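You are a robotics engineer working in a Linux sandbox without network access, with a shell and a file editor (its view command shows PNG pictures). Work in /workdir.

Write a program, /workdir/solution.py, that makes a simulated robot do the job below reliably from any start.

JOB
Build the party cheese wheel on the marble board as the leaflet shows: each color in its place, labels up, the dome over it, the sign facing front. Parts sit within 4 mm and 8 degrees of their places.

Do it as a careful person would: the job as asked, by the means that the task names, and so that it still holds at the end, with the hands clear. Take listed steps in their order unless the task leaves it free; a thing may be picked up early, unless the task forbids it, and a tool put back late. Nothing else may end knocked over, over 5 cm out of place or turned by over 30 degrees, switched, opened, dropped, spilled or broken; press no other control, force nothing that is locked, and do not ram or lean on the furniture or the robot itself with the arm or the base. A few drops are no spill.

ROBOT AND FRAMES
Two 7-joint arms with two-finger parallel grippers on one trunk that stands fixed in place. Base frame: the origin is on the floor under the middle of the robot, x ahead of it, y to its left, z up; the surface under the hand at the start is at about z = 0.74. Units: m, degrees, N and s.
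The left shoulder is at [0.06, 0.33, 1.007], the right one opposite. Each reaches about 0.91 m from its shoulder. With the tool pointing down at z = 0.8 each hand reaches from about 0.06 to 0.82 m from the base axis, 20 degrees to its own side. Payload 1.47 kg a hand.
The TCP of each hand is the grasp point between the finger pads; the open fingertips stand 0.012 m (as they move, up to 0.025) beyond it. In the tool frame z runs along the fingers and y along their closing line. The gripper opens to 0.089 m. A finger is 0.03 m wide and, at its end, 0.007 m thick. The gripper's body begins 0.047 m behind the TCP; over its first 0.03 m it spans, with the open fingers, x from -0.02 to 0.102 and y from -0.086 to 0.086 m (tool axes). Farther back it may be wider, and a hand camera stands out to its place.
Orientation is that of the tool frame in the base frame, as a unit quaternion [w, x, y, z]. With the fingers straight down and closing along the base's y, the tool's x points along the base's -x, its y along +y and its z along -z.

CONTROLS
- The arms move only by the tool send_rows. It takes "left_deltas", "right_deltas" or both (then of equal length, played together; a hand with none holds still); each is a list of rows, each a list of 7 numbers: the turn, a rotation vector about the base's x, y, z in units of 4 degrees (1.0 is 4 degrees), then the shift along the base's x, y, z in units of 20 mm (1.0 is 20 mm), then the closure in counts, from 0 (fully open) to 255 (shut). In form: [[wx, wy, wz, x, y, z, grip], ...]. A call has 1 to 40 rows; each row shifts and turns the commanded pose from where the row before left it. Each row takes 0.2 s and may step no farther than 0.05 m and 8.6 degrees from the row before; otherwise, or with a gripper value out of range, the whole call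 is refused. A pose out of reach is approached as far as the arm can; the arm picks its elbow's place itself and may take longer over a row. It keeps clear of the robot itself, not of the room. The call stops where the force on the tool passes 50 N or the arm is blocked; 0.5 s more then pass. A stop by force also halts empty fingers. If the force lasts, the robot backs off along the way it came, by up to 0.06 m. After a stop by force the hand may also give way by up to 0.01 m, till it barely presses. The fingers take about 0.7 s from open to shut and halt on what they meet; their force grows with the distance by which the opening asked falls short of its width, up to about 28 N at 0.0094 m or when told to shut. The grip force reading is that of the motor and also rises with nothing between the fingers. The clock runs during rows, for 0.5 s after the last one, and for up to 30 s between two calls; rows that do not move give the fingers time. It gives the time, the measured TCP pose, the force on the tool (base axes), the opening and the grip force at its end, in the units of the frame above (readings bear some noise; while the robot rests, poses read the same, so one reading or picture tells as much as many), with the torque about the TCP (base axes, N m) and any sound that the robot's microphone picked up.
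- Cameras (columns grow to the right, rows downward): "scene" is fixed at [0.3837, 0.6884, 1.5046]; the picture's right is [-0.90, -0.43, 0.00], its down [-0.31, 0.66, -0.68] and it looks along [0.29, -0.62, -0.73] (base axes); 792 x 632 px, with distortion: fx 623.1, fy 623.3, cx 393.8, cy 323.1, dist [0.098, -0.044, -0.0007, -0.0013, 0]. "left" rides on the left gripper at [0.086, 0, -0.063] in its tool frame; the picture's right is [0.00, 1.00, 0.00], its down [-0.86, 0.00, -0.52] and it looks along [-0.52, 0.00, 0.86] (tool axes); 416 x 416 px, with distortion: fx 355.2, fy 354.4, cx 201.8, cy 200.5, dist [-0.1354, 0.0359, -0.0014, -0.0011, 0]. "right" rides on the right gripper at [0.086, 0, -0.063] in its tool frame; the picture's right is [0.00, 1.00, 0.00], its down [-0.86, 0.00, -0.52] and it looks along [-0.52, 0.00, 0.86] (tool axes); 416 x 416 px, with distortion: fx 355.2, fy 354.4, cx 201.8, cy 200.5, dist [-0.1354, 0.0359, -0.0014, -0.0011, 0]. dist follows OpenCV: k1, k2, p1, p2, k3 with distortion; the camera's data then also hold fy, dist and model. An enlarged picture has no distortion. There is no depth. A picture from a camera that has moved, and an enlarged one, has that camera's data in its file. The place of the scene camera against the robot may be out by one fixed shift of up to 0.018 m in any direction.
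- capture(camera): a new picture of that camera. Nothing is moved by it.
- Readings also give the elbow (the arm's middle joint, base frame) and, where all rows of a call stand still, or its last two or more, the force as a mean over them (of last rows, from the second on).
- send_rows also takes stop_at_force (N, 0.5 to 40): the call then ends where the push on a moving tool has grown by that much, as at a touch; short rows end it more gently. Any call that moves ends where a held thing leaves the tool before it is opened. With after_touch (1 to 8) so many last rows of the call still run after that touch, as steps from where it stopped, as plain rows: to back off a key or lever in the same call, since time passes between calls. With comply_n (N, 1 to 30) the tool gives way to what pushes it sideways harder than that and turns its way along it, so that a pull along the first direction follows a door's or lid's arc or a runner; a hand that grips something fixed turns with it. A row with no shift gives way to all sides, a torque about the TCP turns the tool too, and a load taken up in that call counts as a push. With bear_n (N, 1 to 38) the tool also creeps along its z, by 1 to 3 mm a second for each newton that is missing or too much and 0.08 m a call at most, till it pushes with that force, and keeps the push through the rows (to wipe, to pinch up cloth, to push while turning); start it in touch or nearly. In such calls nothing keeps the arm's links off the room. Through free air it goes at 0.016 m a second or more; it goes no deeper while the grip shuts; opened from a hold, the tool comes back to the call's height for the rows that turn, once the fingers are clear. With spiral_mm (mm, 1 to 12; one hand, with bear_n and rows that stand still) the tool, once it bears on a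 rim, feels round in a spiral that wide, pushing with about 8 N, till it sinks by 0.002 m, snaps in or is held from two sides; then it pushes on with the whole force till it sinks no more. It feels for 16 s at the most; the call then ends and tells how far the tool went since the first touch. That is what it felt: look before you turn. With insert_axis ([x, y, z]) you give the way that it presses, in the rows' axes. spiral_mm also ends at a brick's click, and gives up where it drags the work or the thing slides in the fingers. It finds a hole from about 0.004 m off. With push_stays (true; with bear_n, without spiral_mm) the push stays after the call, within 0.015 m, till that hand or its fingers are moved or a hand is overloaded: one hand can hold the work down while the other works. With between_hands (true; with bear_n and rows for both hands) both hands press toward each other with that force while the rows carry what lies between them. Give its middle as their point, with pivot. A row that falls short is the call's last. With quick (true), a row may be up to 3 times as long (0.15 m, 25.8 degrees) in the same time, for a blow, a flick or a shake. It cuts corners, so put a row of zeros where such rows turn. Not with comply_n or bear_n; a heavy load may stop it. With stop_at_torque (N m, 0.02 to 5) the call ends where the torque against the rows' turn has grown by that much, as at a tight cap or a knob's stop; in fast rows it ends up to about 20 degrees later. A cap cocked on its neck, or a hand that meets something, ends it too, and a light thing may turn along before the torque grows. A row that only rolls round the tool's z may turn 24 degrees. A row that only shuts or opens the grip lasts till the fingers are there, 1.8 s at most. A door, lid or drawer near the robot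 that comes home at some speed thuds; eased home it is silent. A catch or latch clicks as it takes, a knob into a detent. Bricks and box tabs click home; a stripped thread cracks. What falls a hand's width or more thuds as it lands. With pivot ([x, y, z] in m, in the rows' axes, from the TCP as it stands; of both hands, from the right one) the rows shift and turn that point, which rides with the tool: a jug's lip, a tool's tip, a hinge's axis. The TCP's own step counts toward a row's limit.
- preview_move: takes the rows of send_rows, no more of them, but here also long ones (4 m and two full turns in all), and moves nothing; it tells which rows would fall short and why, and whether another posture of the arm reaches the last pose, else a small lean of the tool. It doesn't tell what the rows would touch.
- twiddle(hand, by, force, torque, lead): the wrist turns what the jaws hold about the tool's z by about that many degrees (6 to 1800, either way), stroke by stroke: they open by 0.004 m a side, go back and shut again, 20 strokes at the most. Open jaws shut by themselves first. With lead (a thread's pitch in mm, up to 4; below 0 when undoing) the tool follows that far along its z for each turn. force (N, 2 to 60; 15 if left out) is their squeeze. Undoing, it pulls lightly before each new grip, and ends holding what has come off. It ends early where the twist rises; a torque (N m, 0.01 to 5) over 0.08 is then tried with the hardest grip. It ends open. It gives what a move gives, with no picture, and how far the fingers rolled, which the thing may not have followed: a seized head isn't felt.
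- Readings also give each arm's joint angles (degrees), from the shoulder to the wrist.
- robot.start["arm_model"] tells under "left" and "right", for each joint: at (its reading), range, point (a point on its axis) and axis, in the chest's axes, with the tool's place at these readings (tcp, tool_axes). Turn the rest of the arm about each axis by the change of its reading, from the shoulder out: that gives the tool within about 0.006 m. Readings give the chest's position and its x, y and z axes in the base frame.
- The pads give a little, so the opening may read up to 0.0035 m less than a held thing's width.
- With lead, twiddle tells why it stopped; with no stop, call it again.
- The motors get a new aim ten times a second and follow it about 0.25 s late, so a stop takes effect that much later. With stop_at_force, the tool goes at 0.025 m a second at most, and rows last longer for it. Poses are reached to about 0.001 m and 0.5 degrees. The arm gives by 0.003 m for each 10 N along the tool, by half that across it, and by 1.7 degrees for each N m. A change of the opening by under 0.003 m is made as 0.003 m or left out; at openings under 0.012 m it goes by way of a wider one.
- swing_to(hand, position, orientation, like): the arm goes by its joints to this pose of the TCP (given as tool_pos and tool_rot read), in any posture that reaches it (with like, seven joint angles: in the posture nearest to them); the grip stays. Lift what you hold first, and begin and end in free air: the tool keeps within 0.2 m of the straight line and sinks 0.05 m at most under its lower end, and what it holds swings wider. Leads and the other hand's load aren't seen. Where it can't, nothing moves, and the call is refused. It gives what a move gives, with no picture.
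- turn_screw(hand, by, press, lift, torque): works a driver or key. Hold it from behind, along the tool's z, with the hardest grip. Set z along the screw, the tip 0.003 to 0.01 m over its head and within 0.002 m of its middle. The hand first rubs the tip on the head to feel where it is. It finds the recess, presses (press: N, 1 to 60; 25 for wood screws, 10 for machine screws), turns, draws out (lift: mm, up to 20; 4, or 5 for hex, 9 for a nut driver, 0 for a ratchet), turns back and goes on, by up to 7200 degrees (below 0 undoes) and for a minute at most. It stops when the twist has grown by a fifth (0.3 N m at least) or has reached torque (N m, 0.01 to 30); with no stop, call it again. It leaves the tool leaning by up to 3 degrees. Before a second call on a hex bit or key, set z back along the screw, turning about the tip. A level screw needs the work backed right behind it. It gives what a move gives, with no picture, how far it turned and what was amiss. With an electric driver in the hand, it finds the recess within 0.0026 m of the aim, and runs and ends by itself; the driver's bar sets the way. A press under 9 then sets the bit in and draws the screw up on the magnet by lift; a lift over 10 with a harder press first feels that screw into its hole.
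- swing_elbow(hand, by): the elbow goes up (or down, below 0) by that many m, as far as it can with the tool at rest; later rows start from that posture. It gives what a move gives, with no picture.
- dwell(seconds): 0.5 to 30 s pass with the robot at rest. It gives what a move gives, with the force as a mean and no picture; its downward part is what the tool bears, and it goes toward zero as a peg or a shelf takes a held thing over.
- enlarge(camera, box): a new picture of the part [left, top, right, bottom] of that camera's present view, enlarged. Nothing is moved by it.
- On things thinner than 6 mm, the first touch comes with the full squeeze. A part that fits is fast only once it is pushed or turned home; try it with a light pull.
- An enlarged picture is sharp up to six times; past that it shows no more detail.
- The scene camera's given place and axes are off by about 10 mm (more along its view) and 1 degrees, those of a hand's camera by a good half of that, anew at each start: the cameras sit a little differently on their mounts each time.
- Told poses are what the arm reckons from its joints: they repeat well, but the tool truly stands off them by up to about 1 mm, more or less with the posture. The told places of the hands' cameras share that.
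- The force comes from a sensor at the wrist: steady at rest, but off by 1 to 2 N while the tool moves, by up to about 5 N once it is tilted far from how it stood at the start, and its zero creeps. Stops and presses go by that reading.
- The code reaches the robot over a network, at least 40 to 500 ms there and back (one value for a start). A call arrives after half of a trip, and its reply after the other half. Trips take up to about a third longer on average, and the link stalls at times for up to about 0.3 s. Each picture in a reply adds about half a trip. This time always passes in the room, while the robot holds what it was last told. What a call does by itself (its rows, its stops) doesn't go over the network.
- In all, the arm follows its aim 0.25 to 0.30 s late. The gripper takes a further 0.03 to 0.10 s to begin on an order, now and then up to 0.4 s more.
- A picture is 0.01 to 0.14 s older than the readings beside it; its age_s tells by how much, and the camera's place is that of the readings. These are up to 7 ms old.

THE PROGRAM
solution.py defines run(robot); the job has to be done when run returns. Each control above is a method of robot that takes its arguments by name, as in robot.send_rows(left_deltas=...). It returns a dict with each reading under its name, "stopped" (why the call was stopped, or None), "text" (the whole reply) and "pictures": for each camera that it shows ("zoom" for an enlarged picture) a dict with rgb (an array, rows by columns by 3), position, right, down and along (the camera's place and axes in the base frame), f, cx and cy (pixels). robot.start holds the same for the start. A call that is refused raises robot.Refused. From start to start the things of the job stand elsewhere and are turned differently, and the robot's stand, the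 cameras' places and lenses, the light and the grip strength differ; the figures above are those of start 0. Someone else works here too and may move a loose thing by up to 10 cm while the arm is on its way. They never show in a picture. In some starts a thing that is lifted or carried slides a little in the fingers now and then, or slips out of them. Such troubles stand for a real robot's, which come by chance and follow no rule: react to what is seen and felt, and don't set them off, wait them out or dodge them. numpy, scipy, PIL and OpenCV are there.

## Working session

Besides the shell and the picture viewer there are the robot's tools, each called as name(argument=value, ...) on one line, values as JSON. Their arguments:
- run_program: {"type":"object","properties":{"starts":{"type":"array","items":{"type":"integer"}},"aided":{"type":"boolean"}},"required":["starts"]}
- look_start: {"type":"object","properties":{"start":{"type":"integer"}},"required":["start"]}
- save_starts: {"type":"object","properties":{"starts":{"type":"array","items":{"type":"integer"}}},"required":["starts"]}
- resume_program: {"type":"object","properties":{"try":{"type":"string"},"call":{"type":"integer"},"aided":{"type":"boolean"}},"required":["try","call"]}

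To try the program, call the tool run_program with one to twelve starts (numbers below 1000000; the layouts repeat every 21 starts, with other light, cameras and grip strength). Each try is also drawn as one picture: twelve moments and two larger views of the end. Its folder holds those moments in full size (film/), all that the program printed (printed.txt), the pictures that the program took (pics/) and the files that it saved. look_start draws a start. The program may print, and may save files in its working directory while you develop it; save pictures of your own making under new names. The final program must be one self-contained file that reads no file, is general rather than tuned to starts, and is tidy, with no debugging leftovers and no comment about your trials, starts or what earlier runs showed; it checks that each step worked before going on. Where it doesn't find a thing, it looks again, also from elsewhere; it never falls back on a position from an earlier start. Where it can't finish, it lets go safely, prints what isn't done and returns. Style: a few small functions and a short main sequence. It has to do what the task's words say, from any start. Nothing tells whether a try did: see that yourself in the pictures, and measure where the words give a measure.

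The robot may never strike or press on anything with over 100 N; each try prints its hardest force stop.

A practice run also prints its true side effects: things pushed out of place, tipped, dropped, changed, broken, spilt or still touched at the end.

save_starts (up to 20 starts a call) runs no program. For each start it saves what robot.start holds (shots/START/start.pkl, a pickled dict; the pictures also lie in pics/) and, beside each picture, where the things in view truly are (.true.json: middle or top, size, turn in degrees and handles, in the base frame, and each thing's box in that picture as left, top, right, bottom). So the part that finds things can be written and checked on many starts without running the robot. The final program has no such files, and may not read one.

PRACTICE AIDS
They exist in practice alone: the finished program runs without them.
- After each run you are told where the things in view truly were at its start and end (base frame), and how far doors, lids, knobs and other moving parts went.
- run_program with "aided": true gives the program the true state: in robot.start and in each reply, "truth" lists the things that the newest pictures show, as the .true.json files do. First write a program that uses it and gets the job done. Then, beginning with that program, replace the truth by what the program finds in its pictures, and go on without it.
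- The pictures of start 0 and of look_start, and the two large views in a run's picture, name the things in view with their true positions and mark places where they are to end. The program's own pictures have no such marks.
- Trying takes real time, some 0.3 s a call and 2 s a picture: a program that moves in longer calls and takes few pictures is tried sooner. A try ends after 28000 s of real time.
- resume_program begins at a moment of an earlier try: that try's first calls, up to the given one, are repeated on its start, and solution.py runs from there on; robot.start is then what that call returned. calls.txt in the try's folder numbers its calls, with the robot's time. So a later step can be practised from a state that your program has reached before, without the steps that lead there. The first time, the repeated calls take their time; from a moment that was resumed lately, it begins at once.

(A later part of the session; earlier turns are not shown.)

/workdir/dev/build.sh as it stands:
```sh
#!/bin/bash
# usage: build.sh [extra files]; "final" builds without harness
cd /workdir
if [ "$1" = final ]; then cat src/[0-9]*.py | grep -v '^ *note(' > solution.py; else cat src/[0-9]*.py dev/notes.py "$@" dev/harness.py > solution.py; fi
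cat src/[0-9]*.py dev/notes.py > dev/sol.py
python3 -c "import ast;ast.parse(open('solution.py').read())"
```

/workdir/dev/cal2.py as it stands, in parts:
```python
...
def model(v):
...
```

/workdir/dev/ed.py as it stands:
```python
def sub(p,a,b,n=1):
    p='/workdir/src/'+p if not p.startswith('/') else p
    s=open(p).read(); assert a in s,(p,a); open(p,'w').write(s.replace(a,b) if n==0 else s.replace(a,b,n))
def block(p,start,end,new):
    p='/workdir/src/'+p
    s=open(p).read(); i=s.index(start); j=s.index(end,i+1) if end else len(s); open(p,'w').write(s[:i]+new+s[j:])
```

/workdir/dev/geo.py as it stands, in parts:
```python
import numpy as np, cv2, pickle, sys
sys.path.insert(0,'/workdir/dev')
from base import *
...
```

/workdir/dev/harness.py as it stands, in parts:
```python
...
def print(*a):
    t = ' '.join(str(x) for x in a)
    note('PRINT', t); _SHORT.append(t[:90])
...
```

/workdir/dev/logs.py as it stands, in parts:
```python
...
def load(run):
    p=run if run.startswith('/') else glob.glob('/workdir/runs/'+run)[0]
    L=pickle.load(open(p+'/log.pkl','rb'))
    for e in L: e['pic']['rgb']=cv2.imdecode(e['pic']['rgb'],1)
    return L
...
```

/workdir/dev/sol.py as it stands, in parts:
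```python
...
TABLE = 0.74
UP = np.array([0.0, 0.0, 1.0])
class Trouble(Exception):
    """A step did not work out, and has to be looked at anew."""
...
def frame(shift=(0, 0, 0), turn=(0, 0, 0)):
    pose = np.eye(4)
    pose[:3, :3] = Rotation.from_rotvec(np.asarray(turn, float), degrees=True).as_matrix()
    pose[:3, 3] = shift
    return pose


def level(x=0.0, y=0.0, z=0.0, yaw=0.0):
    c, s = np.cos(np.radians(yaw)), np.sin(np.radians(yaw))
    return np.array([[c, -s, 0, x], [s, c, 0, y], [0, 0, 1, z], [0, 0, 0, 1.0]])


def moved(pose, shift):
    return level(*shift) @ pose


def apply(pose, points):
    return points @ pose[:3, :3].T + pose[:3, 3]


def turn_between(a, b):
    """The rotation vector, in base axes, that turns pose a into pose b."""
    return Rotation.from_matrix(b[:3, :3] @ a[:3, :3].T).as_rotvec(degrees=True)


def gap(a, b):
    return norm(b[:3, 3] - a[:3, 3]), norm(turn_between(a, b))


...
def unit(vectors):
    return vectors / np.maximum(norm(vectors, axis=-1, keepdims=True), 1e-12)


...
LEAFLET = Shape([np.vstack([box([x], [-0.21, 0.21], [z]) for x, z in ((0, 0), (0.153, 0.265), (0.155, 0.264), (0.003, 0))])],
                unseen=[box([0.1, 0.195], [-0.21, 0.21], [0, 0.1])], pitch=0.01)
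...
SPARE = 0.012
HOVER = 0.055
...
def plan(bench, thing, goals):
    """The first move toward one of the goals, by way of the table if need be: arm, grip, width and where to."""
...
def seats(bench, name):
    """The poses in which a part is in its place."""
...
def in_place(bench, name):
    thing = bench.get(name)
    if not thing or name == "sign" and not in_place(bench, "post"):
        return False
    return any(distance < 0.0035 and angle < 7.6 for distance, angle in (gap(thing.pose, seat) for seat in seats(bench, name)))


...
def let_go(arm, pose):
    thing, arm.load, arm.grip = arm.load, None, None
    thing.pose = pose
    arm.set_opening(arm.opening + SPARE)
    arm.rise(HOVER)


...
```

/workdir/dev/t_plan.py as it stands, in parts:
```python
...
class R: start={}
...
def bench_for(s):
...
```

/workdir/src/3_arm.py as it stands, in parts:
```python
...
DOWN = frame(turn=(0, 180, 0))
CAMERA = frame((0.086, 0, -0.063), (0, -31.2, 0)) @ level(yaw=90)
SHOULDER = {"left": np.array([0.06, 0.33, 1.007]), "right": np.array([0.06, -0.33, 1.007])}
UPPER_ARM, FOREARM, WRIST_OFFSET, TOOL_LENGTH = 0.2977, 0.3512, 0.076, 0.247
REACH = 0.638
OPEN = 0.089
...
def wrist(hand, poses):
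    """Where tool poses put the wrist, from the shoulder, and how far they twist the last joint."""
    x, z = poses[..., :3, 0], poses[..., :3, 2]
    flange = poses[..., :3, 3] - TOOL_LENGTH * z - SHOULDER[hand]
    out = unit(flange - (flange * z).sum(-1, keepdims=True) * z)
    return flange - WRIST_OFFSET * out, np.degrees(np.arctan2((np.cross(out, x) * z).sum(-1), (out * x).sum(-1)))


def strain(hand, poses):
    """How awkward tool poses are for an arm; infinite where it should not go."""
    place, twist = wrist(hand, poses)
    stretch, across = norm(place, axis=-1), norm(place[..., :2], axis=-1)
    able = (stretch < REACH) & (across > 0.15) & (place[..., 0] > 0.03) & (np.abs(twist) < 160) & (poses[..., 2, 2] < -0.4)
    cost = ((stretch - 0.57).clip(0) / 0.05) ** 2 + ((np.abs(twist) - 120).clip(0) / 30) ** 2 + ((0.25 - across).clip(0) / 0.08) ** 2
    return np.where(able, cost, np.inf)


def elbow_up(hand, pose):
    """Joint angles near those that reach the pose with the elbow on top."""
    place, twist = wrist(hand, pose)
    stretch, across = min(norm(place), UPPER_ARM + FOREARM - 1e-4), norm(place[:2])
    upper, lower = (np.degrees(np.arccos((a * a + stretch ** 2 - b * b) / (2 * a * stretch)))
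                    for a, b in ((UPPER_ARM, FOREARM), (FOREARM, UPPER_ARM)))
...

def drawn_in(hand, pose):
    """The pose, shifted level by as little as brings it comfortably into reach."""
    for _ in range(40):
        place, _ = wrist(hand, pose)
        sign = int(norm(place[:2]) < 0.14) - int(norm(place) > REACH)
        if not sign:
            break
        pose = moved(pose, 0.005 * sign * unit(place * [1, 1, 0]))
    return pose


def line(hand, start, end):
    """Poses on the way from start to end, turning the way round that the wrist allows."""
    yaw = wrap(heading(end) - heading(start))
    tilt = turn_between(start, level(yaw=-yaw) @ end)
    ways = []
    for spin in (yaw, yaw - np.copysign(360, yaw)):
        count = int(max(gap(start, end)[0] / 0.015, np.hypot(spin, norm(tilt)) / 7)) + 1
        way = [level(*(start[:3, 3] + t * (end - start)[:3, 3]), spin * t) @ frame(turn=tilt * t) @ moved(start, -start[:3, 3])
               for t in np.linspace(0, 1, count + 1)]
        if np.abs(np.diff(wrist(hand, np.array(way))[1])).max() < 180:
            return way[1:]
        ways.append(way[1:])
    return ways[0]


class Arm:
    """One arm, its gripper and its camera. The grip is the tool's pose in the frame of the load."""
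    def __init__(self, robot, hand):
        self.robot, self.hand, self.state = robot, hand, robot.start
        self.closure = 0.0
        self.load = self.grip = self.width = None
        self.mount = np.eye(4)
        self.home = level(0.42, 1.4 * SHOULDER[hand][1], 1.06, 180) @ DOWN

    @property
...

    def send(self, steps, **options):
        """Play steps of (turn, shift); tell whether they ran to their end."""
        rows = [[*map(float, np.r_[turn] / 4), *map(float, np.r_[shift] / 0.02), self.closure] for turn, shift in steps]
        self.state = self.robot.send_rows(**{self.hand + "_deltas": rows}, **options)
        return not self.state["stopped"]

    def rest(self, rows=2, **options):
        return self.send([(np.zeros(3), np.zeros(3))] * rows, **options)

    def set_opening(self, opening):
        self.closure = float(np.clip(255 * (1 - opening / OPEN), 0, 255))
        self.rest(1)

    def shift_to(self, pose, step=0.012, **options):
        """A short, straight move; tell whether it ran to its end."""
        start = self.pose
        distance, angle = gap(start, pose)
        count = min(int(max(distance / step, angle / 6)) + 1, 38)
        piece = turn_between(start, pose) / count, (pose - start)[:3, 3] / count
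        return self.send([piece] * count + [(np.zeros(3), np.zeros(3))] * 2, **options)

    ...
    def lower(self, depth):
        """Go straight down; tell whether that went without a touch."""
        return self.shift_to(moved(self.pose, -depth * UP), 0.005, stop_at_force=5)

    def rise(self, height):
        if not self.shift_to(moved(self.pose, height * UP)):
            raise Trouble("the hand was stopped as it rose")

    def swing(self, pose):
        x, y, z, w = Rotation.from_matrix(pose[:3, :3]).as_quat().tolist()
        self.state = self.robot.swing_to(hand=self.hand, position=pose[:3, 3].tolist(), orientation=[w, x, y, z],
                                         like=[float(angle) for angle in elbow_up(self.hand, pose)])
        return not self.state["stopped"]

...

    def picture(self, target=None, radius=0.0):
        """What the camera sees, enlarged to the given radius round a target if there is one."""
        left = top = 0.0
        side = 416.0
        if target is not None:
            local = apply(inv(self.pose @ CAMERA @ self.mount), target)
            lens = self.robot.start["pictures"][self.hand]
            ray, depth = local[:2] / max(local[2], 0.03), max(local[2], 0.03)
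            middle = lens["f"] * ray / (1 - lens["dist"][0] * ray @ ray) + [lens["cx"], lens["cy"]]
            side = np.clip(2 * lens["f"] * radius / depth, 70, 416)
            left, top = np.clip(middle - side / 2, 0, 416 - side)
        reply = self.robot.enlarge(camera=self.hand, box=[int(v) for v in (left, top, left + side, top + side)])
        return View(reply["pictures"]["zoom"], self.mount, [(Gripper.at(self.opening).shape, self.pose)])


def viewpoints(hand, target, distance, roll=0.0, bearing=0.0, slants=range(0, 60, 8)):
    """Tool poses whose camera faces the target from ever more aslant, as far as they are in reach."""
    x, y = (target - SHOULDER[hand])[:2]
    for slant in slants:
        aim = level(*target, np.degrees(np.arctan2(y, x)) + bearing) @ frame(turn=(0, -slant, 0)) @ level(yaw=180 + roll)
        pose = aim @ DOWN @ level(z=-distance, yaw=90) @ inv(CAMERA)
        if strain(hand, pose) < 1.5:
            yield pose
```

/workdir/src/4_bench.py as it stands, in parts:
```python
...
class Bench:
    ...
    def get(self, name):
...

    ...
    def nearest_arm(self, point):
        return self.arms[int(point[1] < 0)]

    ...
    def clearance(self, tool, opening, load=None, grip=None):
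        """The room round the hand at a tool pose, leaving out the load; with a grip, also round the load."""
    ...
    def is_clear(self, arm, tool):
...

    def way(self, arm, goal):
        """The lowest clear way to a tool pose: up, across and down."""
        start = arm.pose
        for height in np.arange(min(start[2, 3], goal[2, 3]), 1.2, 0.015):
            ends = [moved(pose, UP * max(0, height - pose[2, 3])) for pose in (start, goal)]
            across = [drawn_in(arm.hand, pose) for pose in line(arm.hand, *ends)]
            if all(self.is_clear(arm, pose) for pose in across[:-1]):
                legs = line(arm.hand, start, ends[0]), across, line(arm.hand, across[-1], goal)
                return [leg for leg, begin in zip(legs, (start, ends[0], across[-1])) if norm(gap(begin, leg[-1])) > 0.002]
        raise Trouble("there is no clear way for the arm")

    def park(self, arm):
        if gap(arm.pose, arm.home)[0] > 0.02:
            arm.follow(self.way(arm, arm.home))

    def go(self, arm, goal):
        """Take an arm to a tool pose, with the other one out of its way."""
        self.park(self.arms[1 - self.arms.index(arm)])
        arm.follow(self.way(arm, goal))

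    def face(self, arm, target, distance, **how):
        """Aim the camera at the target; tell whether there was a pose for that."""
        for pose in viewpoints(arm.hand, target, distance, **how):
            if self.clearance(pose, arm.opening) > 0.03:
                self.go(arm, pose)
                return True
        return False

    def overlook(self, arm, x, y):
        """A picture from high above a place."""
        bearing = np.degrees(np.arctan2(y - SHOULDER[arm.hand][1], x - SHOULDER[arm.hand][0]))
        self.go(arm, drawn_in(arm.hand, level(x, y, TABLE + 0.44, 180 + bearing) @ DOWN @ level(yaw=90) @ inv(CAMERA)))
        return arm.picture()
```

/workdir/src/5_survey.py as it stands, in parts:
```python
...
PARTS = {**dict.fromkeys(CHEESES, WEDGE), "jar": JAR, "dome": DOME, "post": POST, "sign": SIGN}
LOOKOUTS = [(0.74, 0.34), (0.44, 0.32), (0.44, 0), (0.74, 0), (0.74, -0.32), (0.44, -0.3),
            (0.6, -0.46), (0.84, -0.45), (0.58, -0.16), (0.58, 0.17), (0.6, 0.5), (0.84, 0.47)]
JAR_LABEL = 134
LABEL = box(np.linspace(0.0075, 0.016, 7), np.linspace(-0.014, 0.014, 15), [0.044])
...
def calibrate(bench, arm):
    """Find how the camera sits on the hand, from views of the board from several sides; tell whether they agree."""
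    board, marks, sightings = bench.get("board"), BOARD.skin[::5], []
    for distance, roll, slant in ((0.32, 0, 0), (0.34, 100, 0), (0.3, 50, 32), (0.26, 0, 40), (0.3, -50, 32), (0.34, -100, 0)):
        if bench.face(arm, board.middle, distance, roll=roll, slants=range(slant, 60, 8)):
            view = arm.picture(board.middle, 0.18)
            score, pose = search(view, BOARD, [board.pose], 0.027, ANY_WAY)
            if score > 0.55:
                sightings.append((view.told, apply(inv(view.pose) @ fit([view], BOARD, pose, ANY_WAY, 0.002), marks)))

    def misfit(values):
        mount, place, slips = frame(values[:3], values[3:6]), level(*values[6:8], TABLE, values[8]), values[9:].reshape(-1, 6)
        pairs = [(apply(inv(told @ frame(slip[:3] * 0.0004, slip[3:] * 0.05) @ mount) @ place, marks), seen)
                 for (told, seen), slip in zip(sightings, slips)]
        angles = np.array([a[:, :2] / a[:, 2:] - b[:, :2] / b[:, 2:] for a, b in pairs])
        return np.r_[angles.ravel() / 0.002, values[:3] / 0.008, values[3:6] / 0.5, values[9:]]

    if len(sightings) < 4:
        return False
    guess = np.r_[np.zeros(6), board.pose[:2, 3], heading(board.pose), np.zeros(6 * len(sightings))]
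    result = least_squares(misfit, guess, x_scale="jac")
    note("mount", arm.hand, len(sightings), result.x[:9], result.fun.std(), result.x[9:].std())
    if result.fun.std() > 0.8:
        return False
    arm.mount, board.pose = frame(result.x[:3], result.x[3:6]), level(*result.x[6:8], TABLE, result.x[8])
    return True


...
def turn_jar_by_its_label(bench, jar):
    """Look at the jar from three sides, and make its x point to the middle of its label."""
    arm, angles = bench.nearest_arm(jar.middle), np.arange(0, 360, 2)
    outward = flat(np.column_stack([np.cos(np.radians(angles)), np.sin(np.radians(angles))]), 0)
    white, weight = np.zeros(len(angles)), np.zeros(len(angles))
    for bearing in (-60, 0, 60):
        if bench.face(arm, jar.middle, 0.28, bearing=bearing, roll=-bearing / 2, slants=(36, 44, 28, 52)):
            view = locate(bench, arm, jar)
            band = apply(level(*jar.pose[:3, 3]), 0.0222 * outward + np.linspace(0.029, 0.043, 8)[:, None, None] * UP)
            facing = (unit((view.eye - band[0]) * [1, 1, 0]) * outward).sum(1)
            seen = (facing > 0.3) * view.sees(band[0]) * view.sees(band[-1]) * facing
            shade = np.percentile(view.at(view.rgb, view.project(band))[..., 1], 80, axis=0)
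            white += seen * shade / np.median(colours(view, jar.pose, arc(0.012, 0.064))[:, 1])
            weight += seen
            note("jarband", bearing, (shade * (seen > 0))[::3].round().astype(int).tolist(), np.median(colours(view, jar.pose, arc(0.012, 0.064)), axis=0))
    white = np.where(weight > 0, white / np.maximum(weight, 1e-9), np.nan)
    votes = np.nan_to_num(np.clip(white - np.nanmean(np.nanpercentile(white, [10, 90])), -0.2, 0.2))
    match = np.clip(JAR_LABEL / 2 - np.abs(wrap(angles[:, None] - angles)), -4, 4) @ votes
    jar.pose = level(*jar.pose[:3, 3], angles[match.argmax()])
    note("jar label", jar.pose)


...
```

```bash
cd /workdir/dev && python3 - <<'E'
import pickle,numpy as np
for s in range(21):
    st=pickle.load(open(f'/workdir/shots/{s}/start.pkl','rb'))
    print(s,st['chest position'],np.round(st['chest axes'],3).ravel().tolist()==[1,0,0,0,1,0,0,0,1],st['arm_model']['left']['point'][0],st['arm_model']['left']['axis'][0],st['left_tool_pos'],st['right_tool_pos'])
E
cp -r /workdir/src /workdir/dev/src_013
python3 - <<'E'
import sys; sys.path.insert(0,'/workdir/dev')
from ed import *
f='3_arm.py'
block(f,'def strain(hand','def drawn_in','''def strain(hand, poses):
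    """How awkward tool poses are for an arm; infinite where it should not go."""
    place, twist = wrist(hand, poses)
    stretch, across, fingers = norm(place, axis=-1), norm(place[..., :2], axis=-1), poses[..., :3, 2]
    outward = unit(place * [1, 1, 0])
    forearm = np.arctan2(across, place[..., 2]) + np.arccos(((FOREARM ** 2 + stretch ** 2 - UPPER_ARM ** 2) / (2 * FOREARM * stretch)).clip(-1, 1))
    bend = np.degrees(np.arctan2((fingers * outward).sum(-1), fingers[..., 2]) % (2 * np.pi) - forearm) - 12.7
    skew = np.degrees(np.arcsin(np.cross(outward, fingers)[..., 2].clip(-1, 1)))
    able = (stretch < REACH) & (across > 0.15) & (place[..., 0] > 0.03) & (np.abs(twist) < 160) & (fingers[..., 2] < -0.4) & (bend > -20)
    excess = [(stretch - 0.57) / 0.05, (np.abs(twist) - 120) / 30, (0.25 - across) / 0.08, (15 - bend) / 30, (np.abs(skew) - 20) / 30]
    return np.where(able, (np.clip(excess, 0, None) ** 2).sum(0), np.inf)


''')
sub(f,'''        self.mount = np.eye(4)
''','''        self.mount = np.eye(4)
        self.model = {key: np.array(value) for key, value in robot.start["arm_model"][hand].items()}
''')
sub(f,'''    def send(self, steps''','''    def linkage(self, joints):
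        """The tool's pose at these joint angles, and how a degree of each joint shifts and turns it."""
        pose, lines = level(*self.state["chest position"]), []
        for point, axis, angle in zip(self.model["point"], self.model["axis"], joints - self.model["at"]):
            lines.append((apply(pose, point), pose[:3, :3] @ axis))
            pose = pose @ frame(point, axis * angle) @ level(*-point)
        tool = pose @ frame(self.model["tcp"], Rotation.from_matrix(self.model["tool_axes"].T).as_rotvec(degrees=True))
        points, axes = np.swapaxes(lines, 0, 1)
        return tool, np.hstack([np.radians(np.cross(axes, tool[:3, 3] - points)), axes]).T

    def postures(self, poses):
        """Joint angles that pass smoothly through the poses, eased toward a high elbow and away from the limits."""
        exact, steady, eased = np.repeat([1e5, 300], 3), np.array([1, 1, 1, 1, 0.5, 0.5, 0.1]), np.array([0, 0, 0.45, 0, 0.4, 0, 0])
        joints = np.array(self.state[self.hand + "_joint angles"])
        for count, pose in enumerate(poses):
            last, ease = joints, eased * (count > 0)
            for _ in range(4):
                tool, slopes = self.linkage(joints)
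                excess = joints - joints.clip(*(self.model["range"] + [10, -10]).T)
                rows = np.vstack([slopes * exact[:, None], np.diag(steady), np.diag(ease), np.diag(3.0 * (excess != 0))])
                wanted = np.r_[np.r_[(pose - tool)[:3, 3], turn_between(tool, pose)] * exact, (last - joints) * steady, -joints * ease, -3 * excess]
                step = np.linalg.lstsq(rows, wanted, rcond=None)[0]
                joints = joints + step / max(1, norm(step) / 20)
            yield joints

    def send(self, steps''')
block(f,'    def swing(self','    def picture(self','''    def swing(self, pose, posture):
        """Go to a pose by the joints, or straight where that is refused."""
        x, y, z, w = Rotation.from_matrix(pose[:3, :3]).as_quat().tolist()
        try:
            self.state = self.robot.swing_to(hand=self.hand, position=pose[:3, 3].tolist(), orientation=[w, x, y, z], like=posture.tolist())
        except self.robot.Refused:
            self.shift_to(pose, 0.03)
        if self.state["stopped"]:
            raise Trouble("the arm was stopped on its way")

''')
block(f,'def viewpoints',None,'''def viewpoints(hand, target, distance, slants=range(0, 60, 8), bearing=0, rolls=range(-180, 180, 15)):
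    """Tool poses in reach whose camera faces the target: slant by slant, and the easiest roll first."""
    x, y = (target - SHOULDER[hand])[:2]
    for slant in slants:
        aim = level(*target, np.degrees(np.arctan2(y, x)) + bearing) @ frame(turn=(0, -slant, 0))
        poses = np.array([aim @ level(yaw=180 + roll) @ DOWN @ level(z=-distance, yaw=90) @ inv(CAMERA) for roll in rolls])
        costs = strain(hand, poses)
        yield from (poses[k] for k in np.argsort(costs + poses[:, 2, 2]) if costs[k] < 2)
''')
f='4_bench.py'
block(f,'    def way(self','    def face(self','''    def way(self, arm, goal):
        """The lowest clear way to a tool pose: up, across and down. An empty hand goes far ways above everything."""
        start = arm.pose
        lowest = min(start[2, 3], goal[2, 3]) if arm.load or gap(start, goal)[0] < 0.05 else TABLE + 0.16
        for height in np.arange(lowest, 1.2, 0.015):
            ends = [moved(pose, UP * max(0, height - pose[2, 3])) for pose in (start, goal)]
            across = [drawn_in(arm.hand, pose) for pose in line(arm.hand, *ends)]
            if all(self.is_clear(arm, pose) for pose in across[:-1]):
                return [start, *line(arm.hand, start, ends[0]), *across, *line(arm.hand, across[-1], goal)]
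        raise Trouble("there is no clear way for the arm")

    def keeps_to(self, arm, poses, postures):
        """Whether one swing from the first posture to the last stays near the poses and clear of things."""
        marks = np.array([[0, 0, 0.03], [0.1, 0, -0.06], [0, 0, -0.15]])
        tools = [arm.linkage(joints)[0] for joints in np.linspace(postures[0], postures[-1], len(poses))]
        strays = [norm(apply(tool, marks) - apply(pose, marks), axis=1).max() for tool, pose in zip(tools, poses)]
        return max(strays) < 0.035 and all(stray < 0.003 or self.clearance(tool, arm.opening, arm.load, arm.grip) > 0.008 + stray / 4
                                           for tool, stray in zip(tools, strays))

    def travel(self, arm, goal):
        """Take an arm to a tool pose in as few swings as are safe. With a load they are short, and so slow."""
        poses = self.way(arm, goal)
        postures, at = list(arm.postures(poses)), 0
        while at < len(poses) - 1:
            ends = range(min(at + (10 if arm.load else 30), len(poses) - 1), at + 1, -1)
            at = next((end for end in ends if self.keeps_to(arm, poses[at:end + 1], postures[at:end + 1])), at + 1)
            arm.swing(poses[at], postures[at])
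        arm.rest()

    def park(self, arm):
        if gap(arm.pose, arm.home)[0] > 0.02:
            self.travel(arm, arm.home)

    def go(self, arm, goal):
        """Take an arm to a tool pose, with the other one out of its way."""
        self.park(self.arms[1 - self.arms.index(arm)])
        self.travel(arm, goal)

''')
f='3_arm.py'
sub(f,"count = int(max(gap(start, end)[0] / 0.015, np.hypot(spin, norm(tilt)) / 7)) + 1","count = int(max(gap(start, end)[0] / 0.015, np.hypot(spin, 1.5 * norm(tilt)) / 7) + 0.999)")
sub(f,"if np.abs(np.diff(wrist(hand, np.array(way))[1])).max() < 180:","if np.abs(np.diff(wrist(hand, np.array(way))[1])).max(initial=0) < 180:")
f='4_bench.py'
sub(f,"*line(arm.hand, across[-1], goal)]","*line(arm.hand, [ends[0], *across][-1], goal)]")
f='5_survey.py'
sub(f,'''    for distance, roll, slant in ((0.32, 0, 0), (0.34, 100, 0), (0.3, 50, 32), (0.26, 0, 40), (0.3, -50, 32), (0.34, -100, 0)):
        if bench.face(arm, board.middle, distance, roll=roll, slants=range(slant, 60, 8)):
''','''    for how in CALIBRATION_VIEWS:
        if bench.face(arm, board.middle, **how):
''')
sub(f,"JAR_LABEL =","""CALIBRATION_VIEWS = [dict(distance=0.31, slants=(32, 40, 24), bearing=55), dict(distance=0.34, rolls=[-90]), dict(distance=0.28, rolls=[0]),
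                     dict(distance=0.34, rolls=[90]), dict(distance=0.31, slants=(32, 40, 24), bearing=-55)]
JAR_LABEL =""")
sub(f,"bearing=bearing, roll=-bearing / 2, slants=(36, 44, 28, 52)","bearing=bearing, slants=(32, 40, 24, 48)")
E
cd /workdir/dev; ./build.sh; cat > t_sim.py <<'E'
# kinematic dry run with a fake robot
from t_plan import *
class Fake:
    class Refused(Exception): pass
    def __init__(s,st): s.start=dict(st); s.start['stopped']=None; s.st=s.start; s.log=[]
    def set(s,h,pose,q):
        s.st=dict(s.st); x,y,z,w=Rotation.from_matrix(pose[:3,:3]).as_quat()
        s.st[h+'_tool_pos']=pose[:3,3]; s.st[h+'_tool_rot']=[w,x,y,z]; s.st[h+'_joint angles']=q; return s.st
    def swing_to(s,hand,position,orientation,like):
        a=s.b.arms[hand=='right']; w,x,y,z=orientation; P=frame(position,Rotation.from_quat([x,y,z,w]).as_rotvec(degrees=True))
        e=gap(a.linkage(np.array(like))[0],P); r=a.model['range']
        s.log.append((s.tag,e[0]*1000,e[1],np.min([np.array(like)-r[:,0],r[:,1]-np.array(like)]),like))
        return s.set(hand,P,like)
    def send_rows(s,**k):
        h='left' if 'left_deltas' in k else 'right'; a=s.b.arms[h=='right']; rows=np.array(k[h+'_deltas']); P=a.pose
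        Q=frame(P[:3,3]+rows[:,3:6].sum(0)*.02,rows[:,:3].sum(0)*4)@moved(P,-P[:3,3])
        q=list(a.postures([P,*line(h,P,Q)]))[-1]
        s.st=dict(s.st); s.st[h+'_width']=OPEN*(1-rows[-1,6]/255)
        return s.set(h,Q,q)
def fake_bench(s):
    r=Fake(pickle.load(open(f'/workdir/shots/{s}/start.pkl','rb'))); R.start=r.start
    b=bench_for(s); b.arms=[Arm(r,'left'),Arm(r,'right')]; r.b=b; return r,b
def carry(b,arm,th,grip,w,goal):
    arm.set_opening(w+SPARE); b.go(arm,moved(th.pose@grip,HOVER*UP)); arm.lower(HOVER); arm.set_opening(w); arm.load,arm.grip,arm.width=th,grip,w; arm.rise(.03)
    over=next(p for p in (moved(goal@grip,h*UP) for h in np.arange(.02,.3,.005)) if b.is_clear(arm,p)); b.go(arm,over); arm.shift_to(goal@grip); let_go(arm,goal)
if __name__=='__main__':
  np.set_printoptions(suppress=True,precision=0,linewidth=170)
  for s in eval(sys.argv[1]):
    try: r,b=fake_bench(s)
    except AttributeError: continue
    t0=time.time(); out=[]; r.tag='park'
    for a in b.arms: b.park(a)
    for a in b.arms[::-1]:
        r.tag='cal'; out.append(''.join('x' if b.face(a,b.get('board').middle,**how) else '-' for how in CALIBRATION_VIEWS))
    r.tag='leaf'; out.append(b.face(a,apply(b.get('board').pose@level(.215),LEAFLET.middle*[.6,0,.6]),.55,slants=range(32,60,8)))
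    Arm.picture=lambda *a:None
    r.tag='scan'
    for x,y in LOOKOUTS[:6]: b.overlook(b.nearest_arm((x,y+b.get('board').pose[1,3])),x,y+b.get('board').pose[1,3])
    n0=len(r.log)
    for n in PARTS:
        th=b.get(n); r.tag=n
        if not th: continue
        if n=='jar': out.append(''.join('x' if b.face(b.nearest_arm(th.middle),th.middle,.28,bearing=be,slants=(32,40,24,48)) else '-' for be in(-60,0,60)))
        for k in range(4):
            try: arm,grip,w,goal=plan(b,th,seats(b,n))
            except Trouble: out.append(n+':FAIL'); th.pose=seats(b,n)[0]; break
            carry(b,arm,th,grip,w,goal)
            if in_place(b,n): break
            out.append(n+'>')
    Q=np.array([l[4] for l in r.log]); 
    print(s,*out,'swings',n0,len(r.log)-n0,'max q3,q5',np.abs(Q[:,[2,4]]).max(0),'min q6',Q[:,5].min().round(),'cpu',round(time.time()-t0),[(l[0],round(l[1],1),round(l[2],1),round(l[3])) for l in r.log if l[1]>.5 or l[2]>.3 or l[3]<2][:5],flush=True)
E
(python3 t_sim.py "range(0,21,2)" > /tmp/a.txt &  python3 t_sim.py "range(1,21,2)" > /tmp/b.txt; wait); sort -n /tmp/a.txt /tmp/b.txt
```

```text
0 [0.0, -0.0001, 1.007] True [0.06, 0.33, 0.0] [0.0, 0.0, -1.0] [0.4036, 0.2265, 1.0551] [0.451, -0.1039, 1.0301]
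1 [-0.0, 0.0001, 1.007] True [0.06, 0.33, 0.0] [0.0, 0.0, -1.0] [0.4158, 0.2046, 1.0425] [0.4528, -0.0956, 1.0203]
2 [-0.0001, -0.0001, 1.007] True [0.06, 0.33, 0.0] [0.0, 0.0, -1.0] [0.3685, 0.1312, 1.082] [0.3926, -0.2453, 1.0617]
3 [0.0001, 0.0, 1.0071] True [0.06, 0.33, 0.0] [0.0, 0.0, -1.0] [0.4093, 0.2158, 1.0912] [0.4234, -0.1872, 1.0468]
4 [0.0001, 0.0003, 1.007] True [0.06, 0.33, 0.0] [0.0, 0.0, -1.0] [0.3679, 0.1342, 1.0808] [0.4251, -0.1832, 1.0282]
5 [-0.0001, 0.0001, 1.0071] True [0.06, 0.33, 0.0] [0.0, 0.0, -1.0] [0.4625, 0.0169, 1.0585] [0.4485, -0.4578, 1.0263]
6 [0.0002, -0.0, 1.007] True [0.06, 0.33, 0.0] [0.0, 0.0, -1.0] [0.4389, 0.1469, 1.0115] [0.4278, -0.1778, 1.0251]
7 [0.0001, -0.0002, 1.0071] True [0.06, 0.33, 0.0] [0.0, 0.0, -1.0] [0.4025, 0.2285, 1.0747] [0.4544, -0.0866, 1.0103]
8 [-0.0002, 0.0003, 1.0071] True [0.06, 0.33, 0.0] [0.0, 0.0, -1.0] [0.5537, 0.3458, 1.0334] [0.4481, -0.1151, 1.0129]
9 [-0.0, 0.0, 1.0072] True [0.06, 0.33, 0.0] [0.0, 0.0, -1.0] [0.4848, 0.2921, 1.0113] [0.444, -0.1301, 0.996]
10 [-0.0001, 0.0002, 1.0069] True [0.06, 0.33, 0.0] [0.0, 0.0, -1.0] [0.3996, 0.2332, 1.0627] [0.481, -0.1224, 1.0186]
11 [-0.0001, -0.0, 1.007] True [0.06, 0.33, 0.0] [0.0, 0.0, -1.0] [0.3702, 0.1273, 1.0793] [0.4041, -0.2249, 1.0663]
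12 [0.0, -0.0001, 1.0071] True [0.06, 0.33, 0.0] [0.0, 0.0, -1.0] [0.4477, 0.1162, 1.0295] [0.448, -0.3391, 1.0679]
13 [-0.0001, -0.0, 1.0069] True [0.06, 0.33, 0.0] [0.0, 0.0, -1.0] [0.379, 0.0971, 1.0844] [0.389, -0.2507, 1.0578]
14 [-0.0, 0.0001, 1.007] True [0.06, 0.33, 0.0] [0.0, 0.0, -1.0] [0.3651, 0.1414, 1.0867] [0.4504, -0.6682, 1.0316]
15 [-0.0, 0.0, 1.0069] True [0.06, 0.33, 0.0] [0.0, 0.0, -1.0] [0.4637, 0.2652, 1.0072] [0.4429, -0.1375, 1.0537]
16 [0.0, 0.0001, 1.0069] True [0.06, 0.33, 0.0] [0.0, 0.0, -1.0] [0.358, 0.1589, 1.0866] [0.4066, -0.2209, 1.0347]
17 [-0.0, -0.0, 1.007] True [0.06, 0.33, 0.0] [0.0, 0.0, -1.0] [0.4271, 0.1781, 1.0766] [0.4496, -0.11, 1.0426]
18 [-0.0, 0.0001, 1.0069] True [0.06, 0.33, 0.0] [0.0, 0.0, -1.0] [0.4025, 0.2289, 1.0471] [0.4269, -0.1791, 1.0553]
19 [0.0, 0.0001, 1.0069] True [0.06, 0.33, 0.0] [0.0, 0.0, -1.0] [0.4245, 0.1837, 1.0051] [0.419, -0.1965, 1.0498]
20 [0.0, 0.0, 1.0069] True [0.06, 0.33, 0.0] [0.0, 0.0, -1.0] [0.4426, 0.1343, 0.993] [0.4782, -0.3042, 1.0161]
0 xxxxx xxxxx True wine> xxx swings 34 98 max q3,q5 [46. 96.] min q6 -12.0 cpu 16 [('wine', np.float64(1.1), np.float64(0.3), 71)]
1 xxxxx xxxxx True xxx swings 34 89 max q3,q5 [28. 59.] min q6 3.0 cpu 13 []
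2 xxxxx xxxxx True xxx swings 34 91 max q3,q5 [ 58. 161.] min q6 -6.0 cpu 12 []
3 xxxxx xxxxx True xxx swings 33 99 max q3,q5 [19. 56.] min q6 13.0 cpu 12 []
4 xxxxx xxxxx True xxx swings 34 92 max q3,q5 [16. 61.] min q6 5.0 cpu 11 []
5 xxxxx xxxxx True sage> xxx swings 32 89 max q3,q5 [25. 52.] min q6 13.0 cpu 16 []
6 xxxxx xxxxx True cheddar> xxx swings 34 94 max q3,q5 [54. 54.] min q6 7.0 cpu 12 []
7 xxxxx xxxxx True xxx swings 34 92 max q3,q5 [52. 56.] min q6 -2.0 cpu 14 []
8 xxxxx xxxxx True xxx swings 96 164 max q3,q5 [108.  93.] min q6 8.0 cpu 19 [('park', np.float64(0.0), np.float64(0.0), -1), ('park', np.float64(6.3), np.float64(1.8), -128), ('cal', np.float64(10.5), np.float64(3.9), -40), ('cal', np.float64(7.4), np.float64(2.1), -34), ('cal', np.float64(22.7), np.float64(6.0), -84)]
9 xxxxx xxxxx True brie> xxx swings 34 95 max q3,q5 [ 51. 122.] min q6 -7.0 cpu 17 []
10 xxxxx xxxxx True brie> xxx swings 34 96 max q3,q5 [19. 72.] min q6 13.0 cpu 17 []
11 xxxxx xxxxx True wine> xxx swings 35 102 max q3,q5 [ 57. 127.] min q6 -4.0 cpu 21 [('wine', np.float64(0.9), np.float64(0.1), 59)]
12 xxxxx xxxxx True xxx swings 32 88 max q3,q5 [47. 52.] min q6 -5.0 cpu 14 []
13 xxxxx xxxxx True xxx swings 35 89 max q3,q5 [39. 54.] min q6 14.0 cpu 15 []
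15 xxxxx xxxxx True xxx swings 34 96 max q3,q5 [17. 64.] min q6 9.0 cpu 14 []
16 xxxxx xxxxx True cheddar> xxx swings 33 96 max q3,q5 [21. 64.] min q6 14.0 cpu 13 []
17 xxxxx xxxxx True xxx swings 34 97 max q3,q5 [ 55. 146.] min q6 -2.0 cpu 13 []
18 xxxxx xxxxx True xxx swings 33 99 max q3,q5 [27. 54.] min q6 6.0 cpu 14 []
19 xxxxx xxxxx True xxx swings 34 92 max q3,q5 [32. 57.] min q6 15.0 cpu 12 []
20 xxxxx xxxxx True wine> xxx swings 34 98 max q3,q5 [22. 66.] min q6 2.0 cpu 17 []
```

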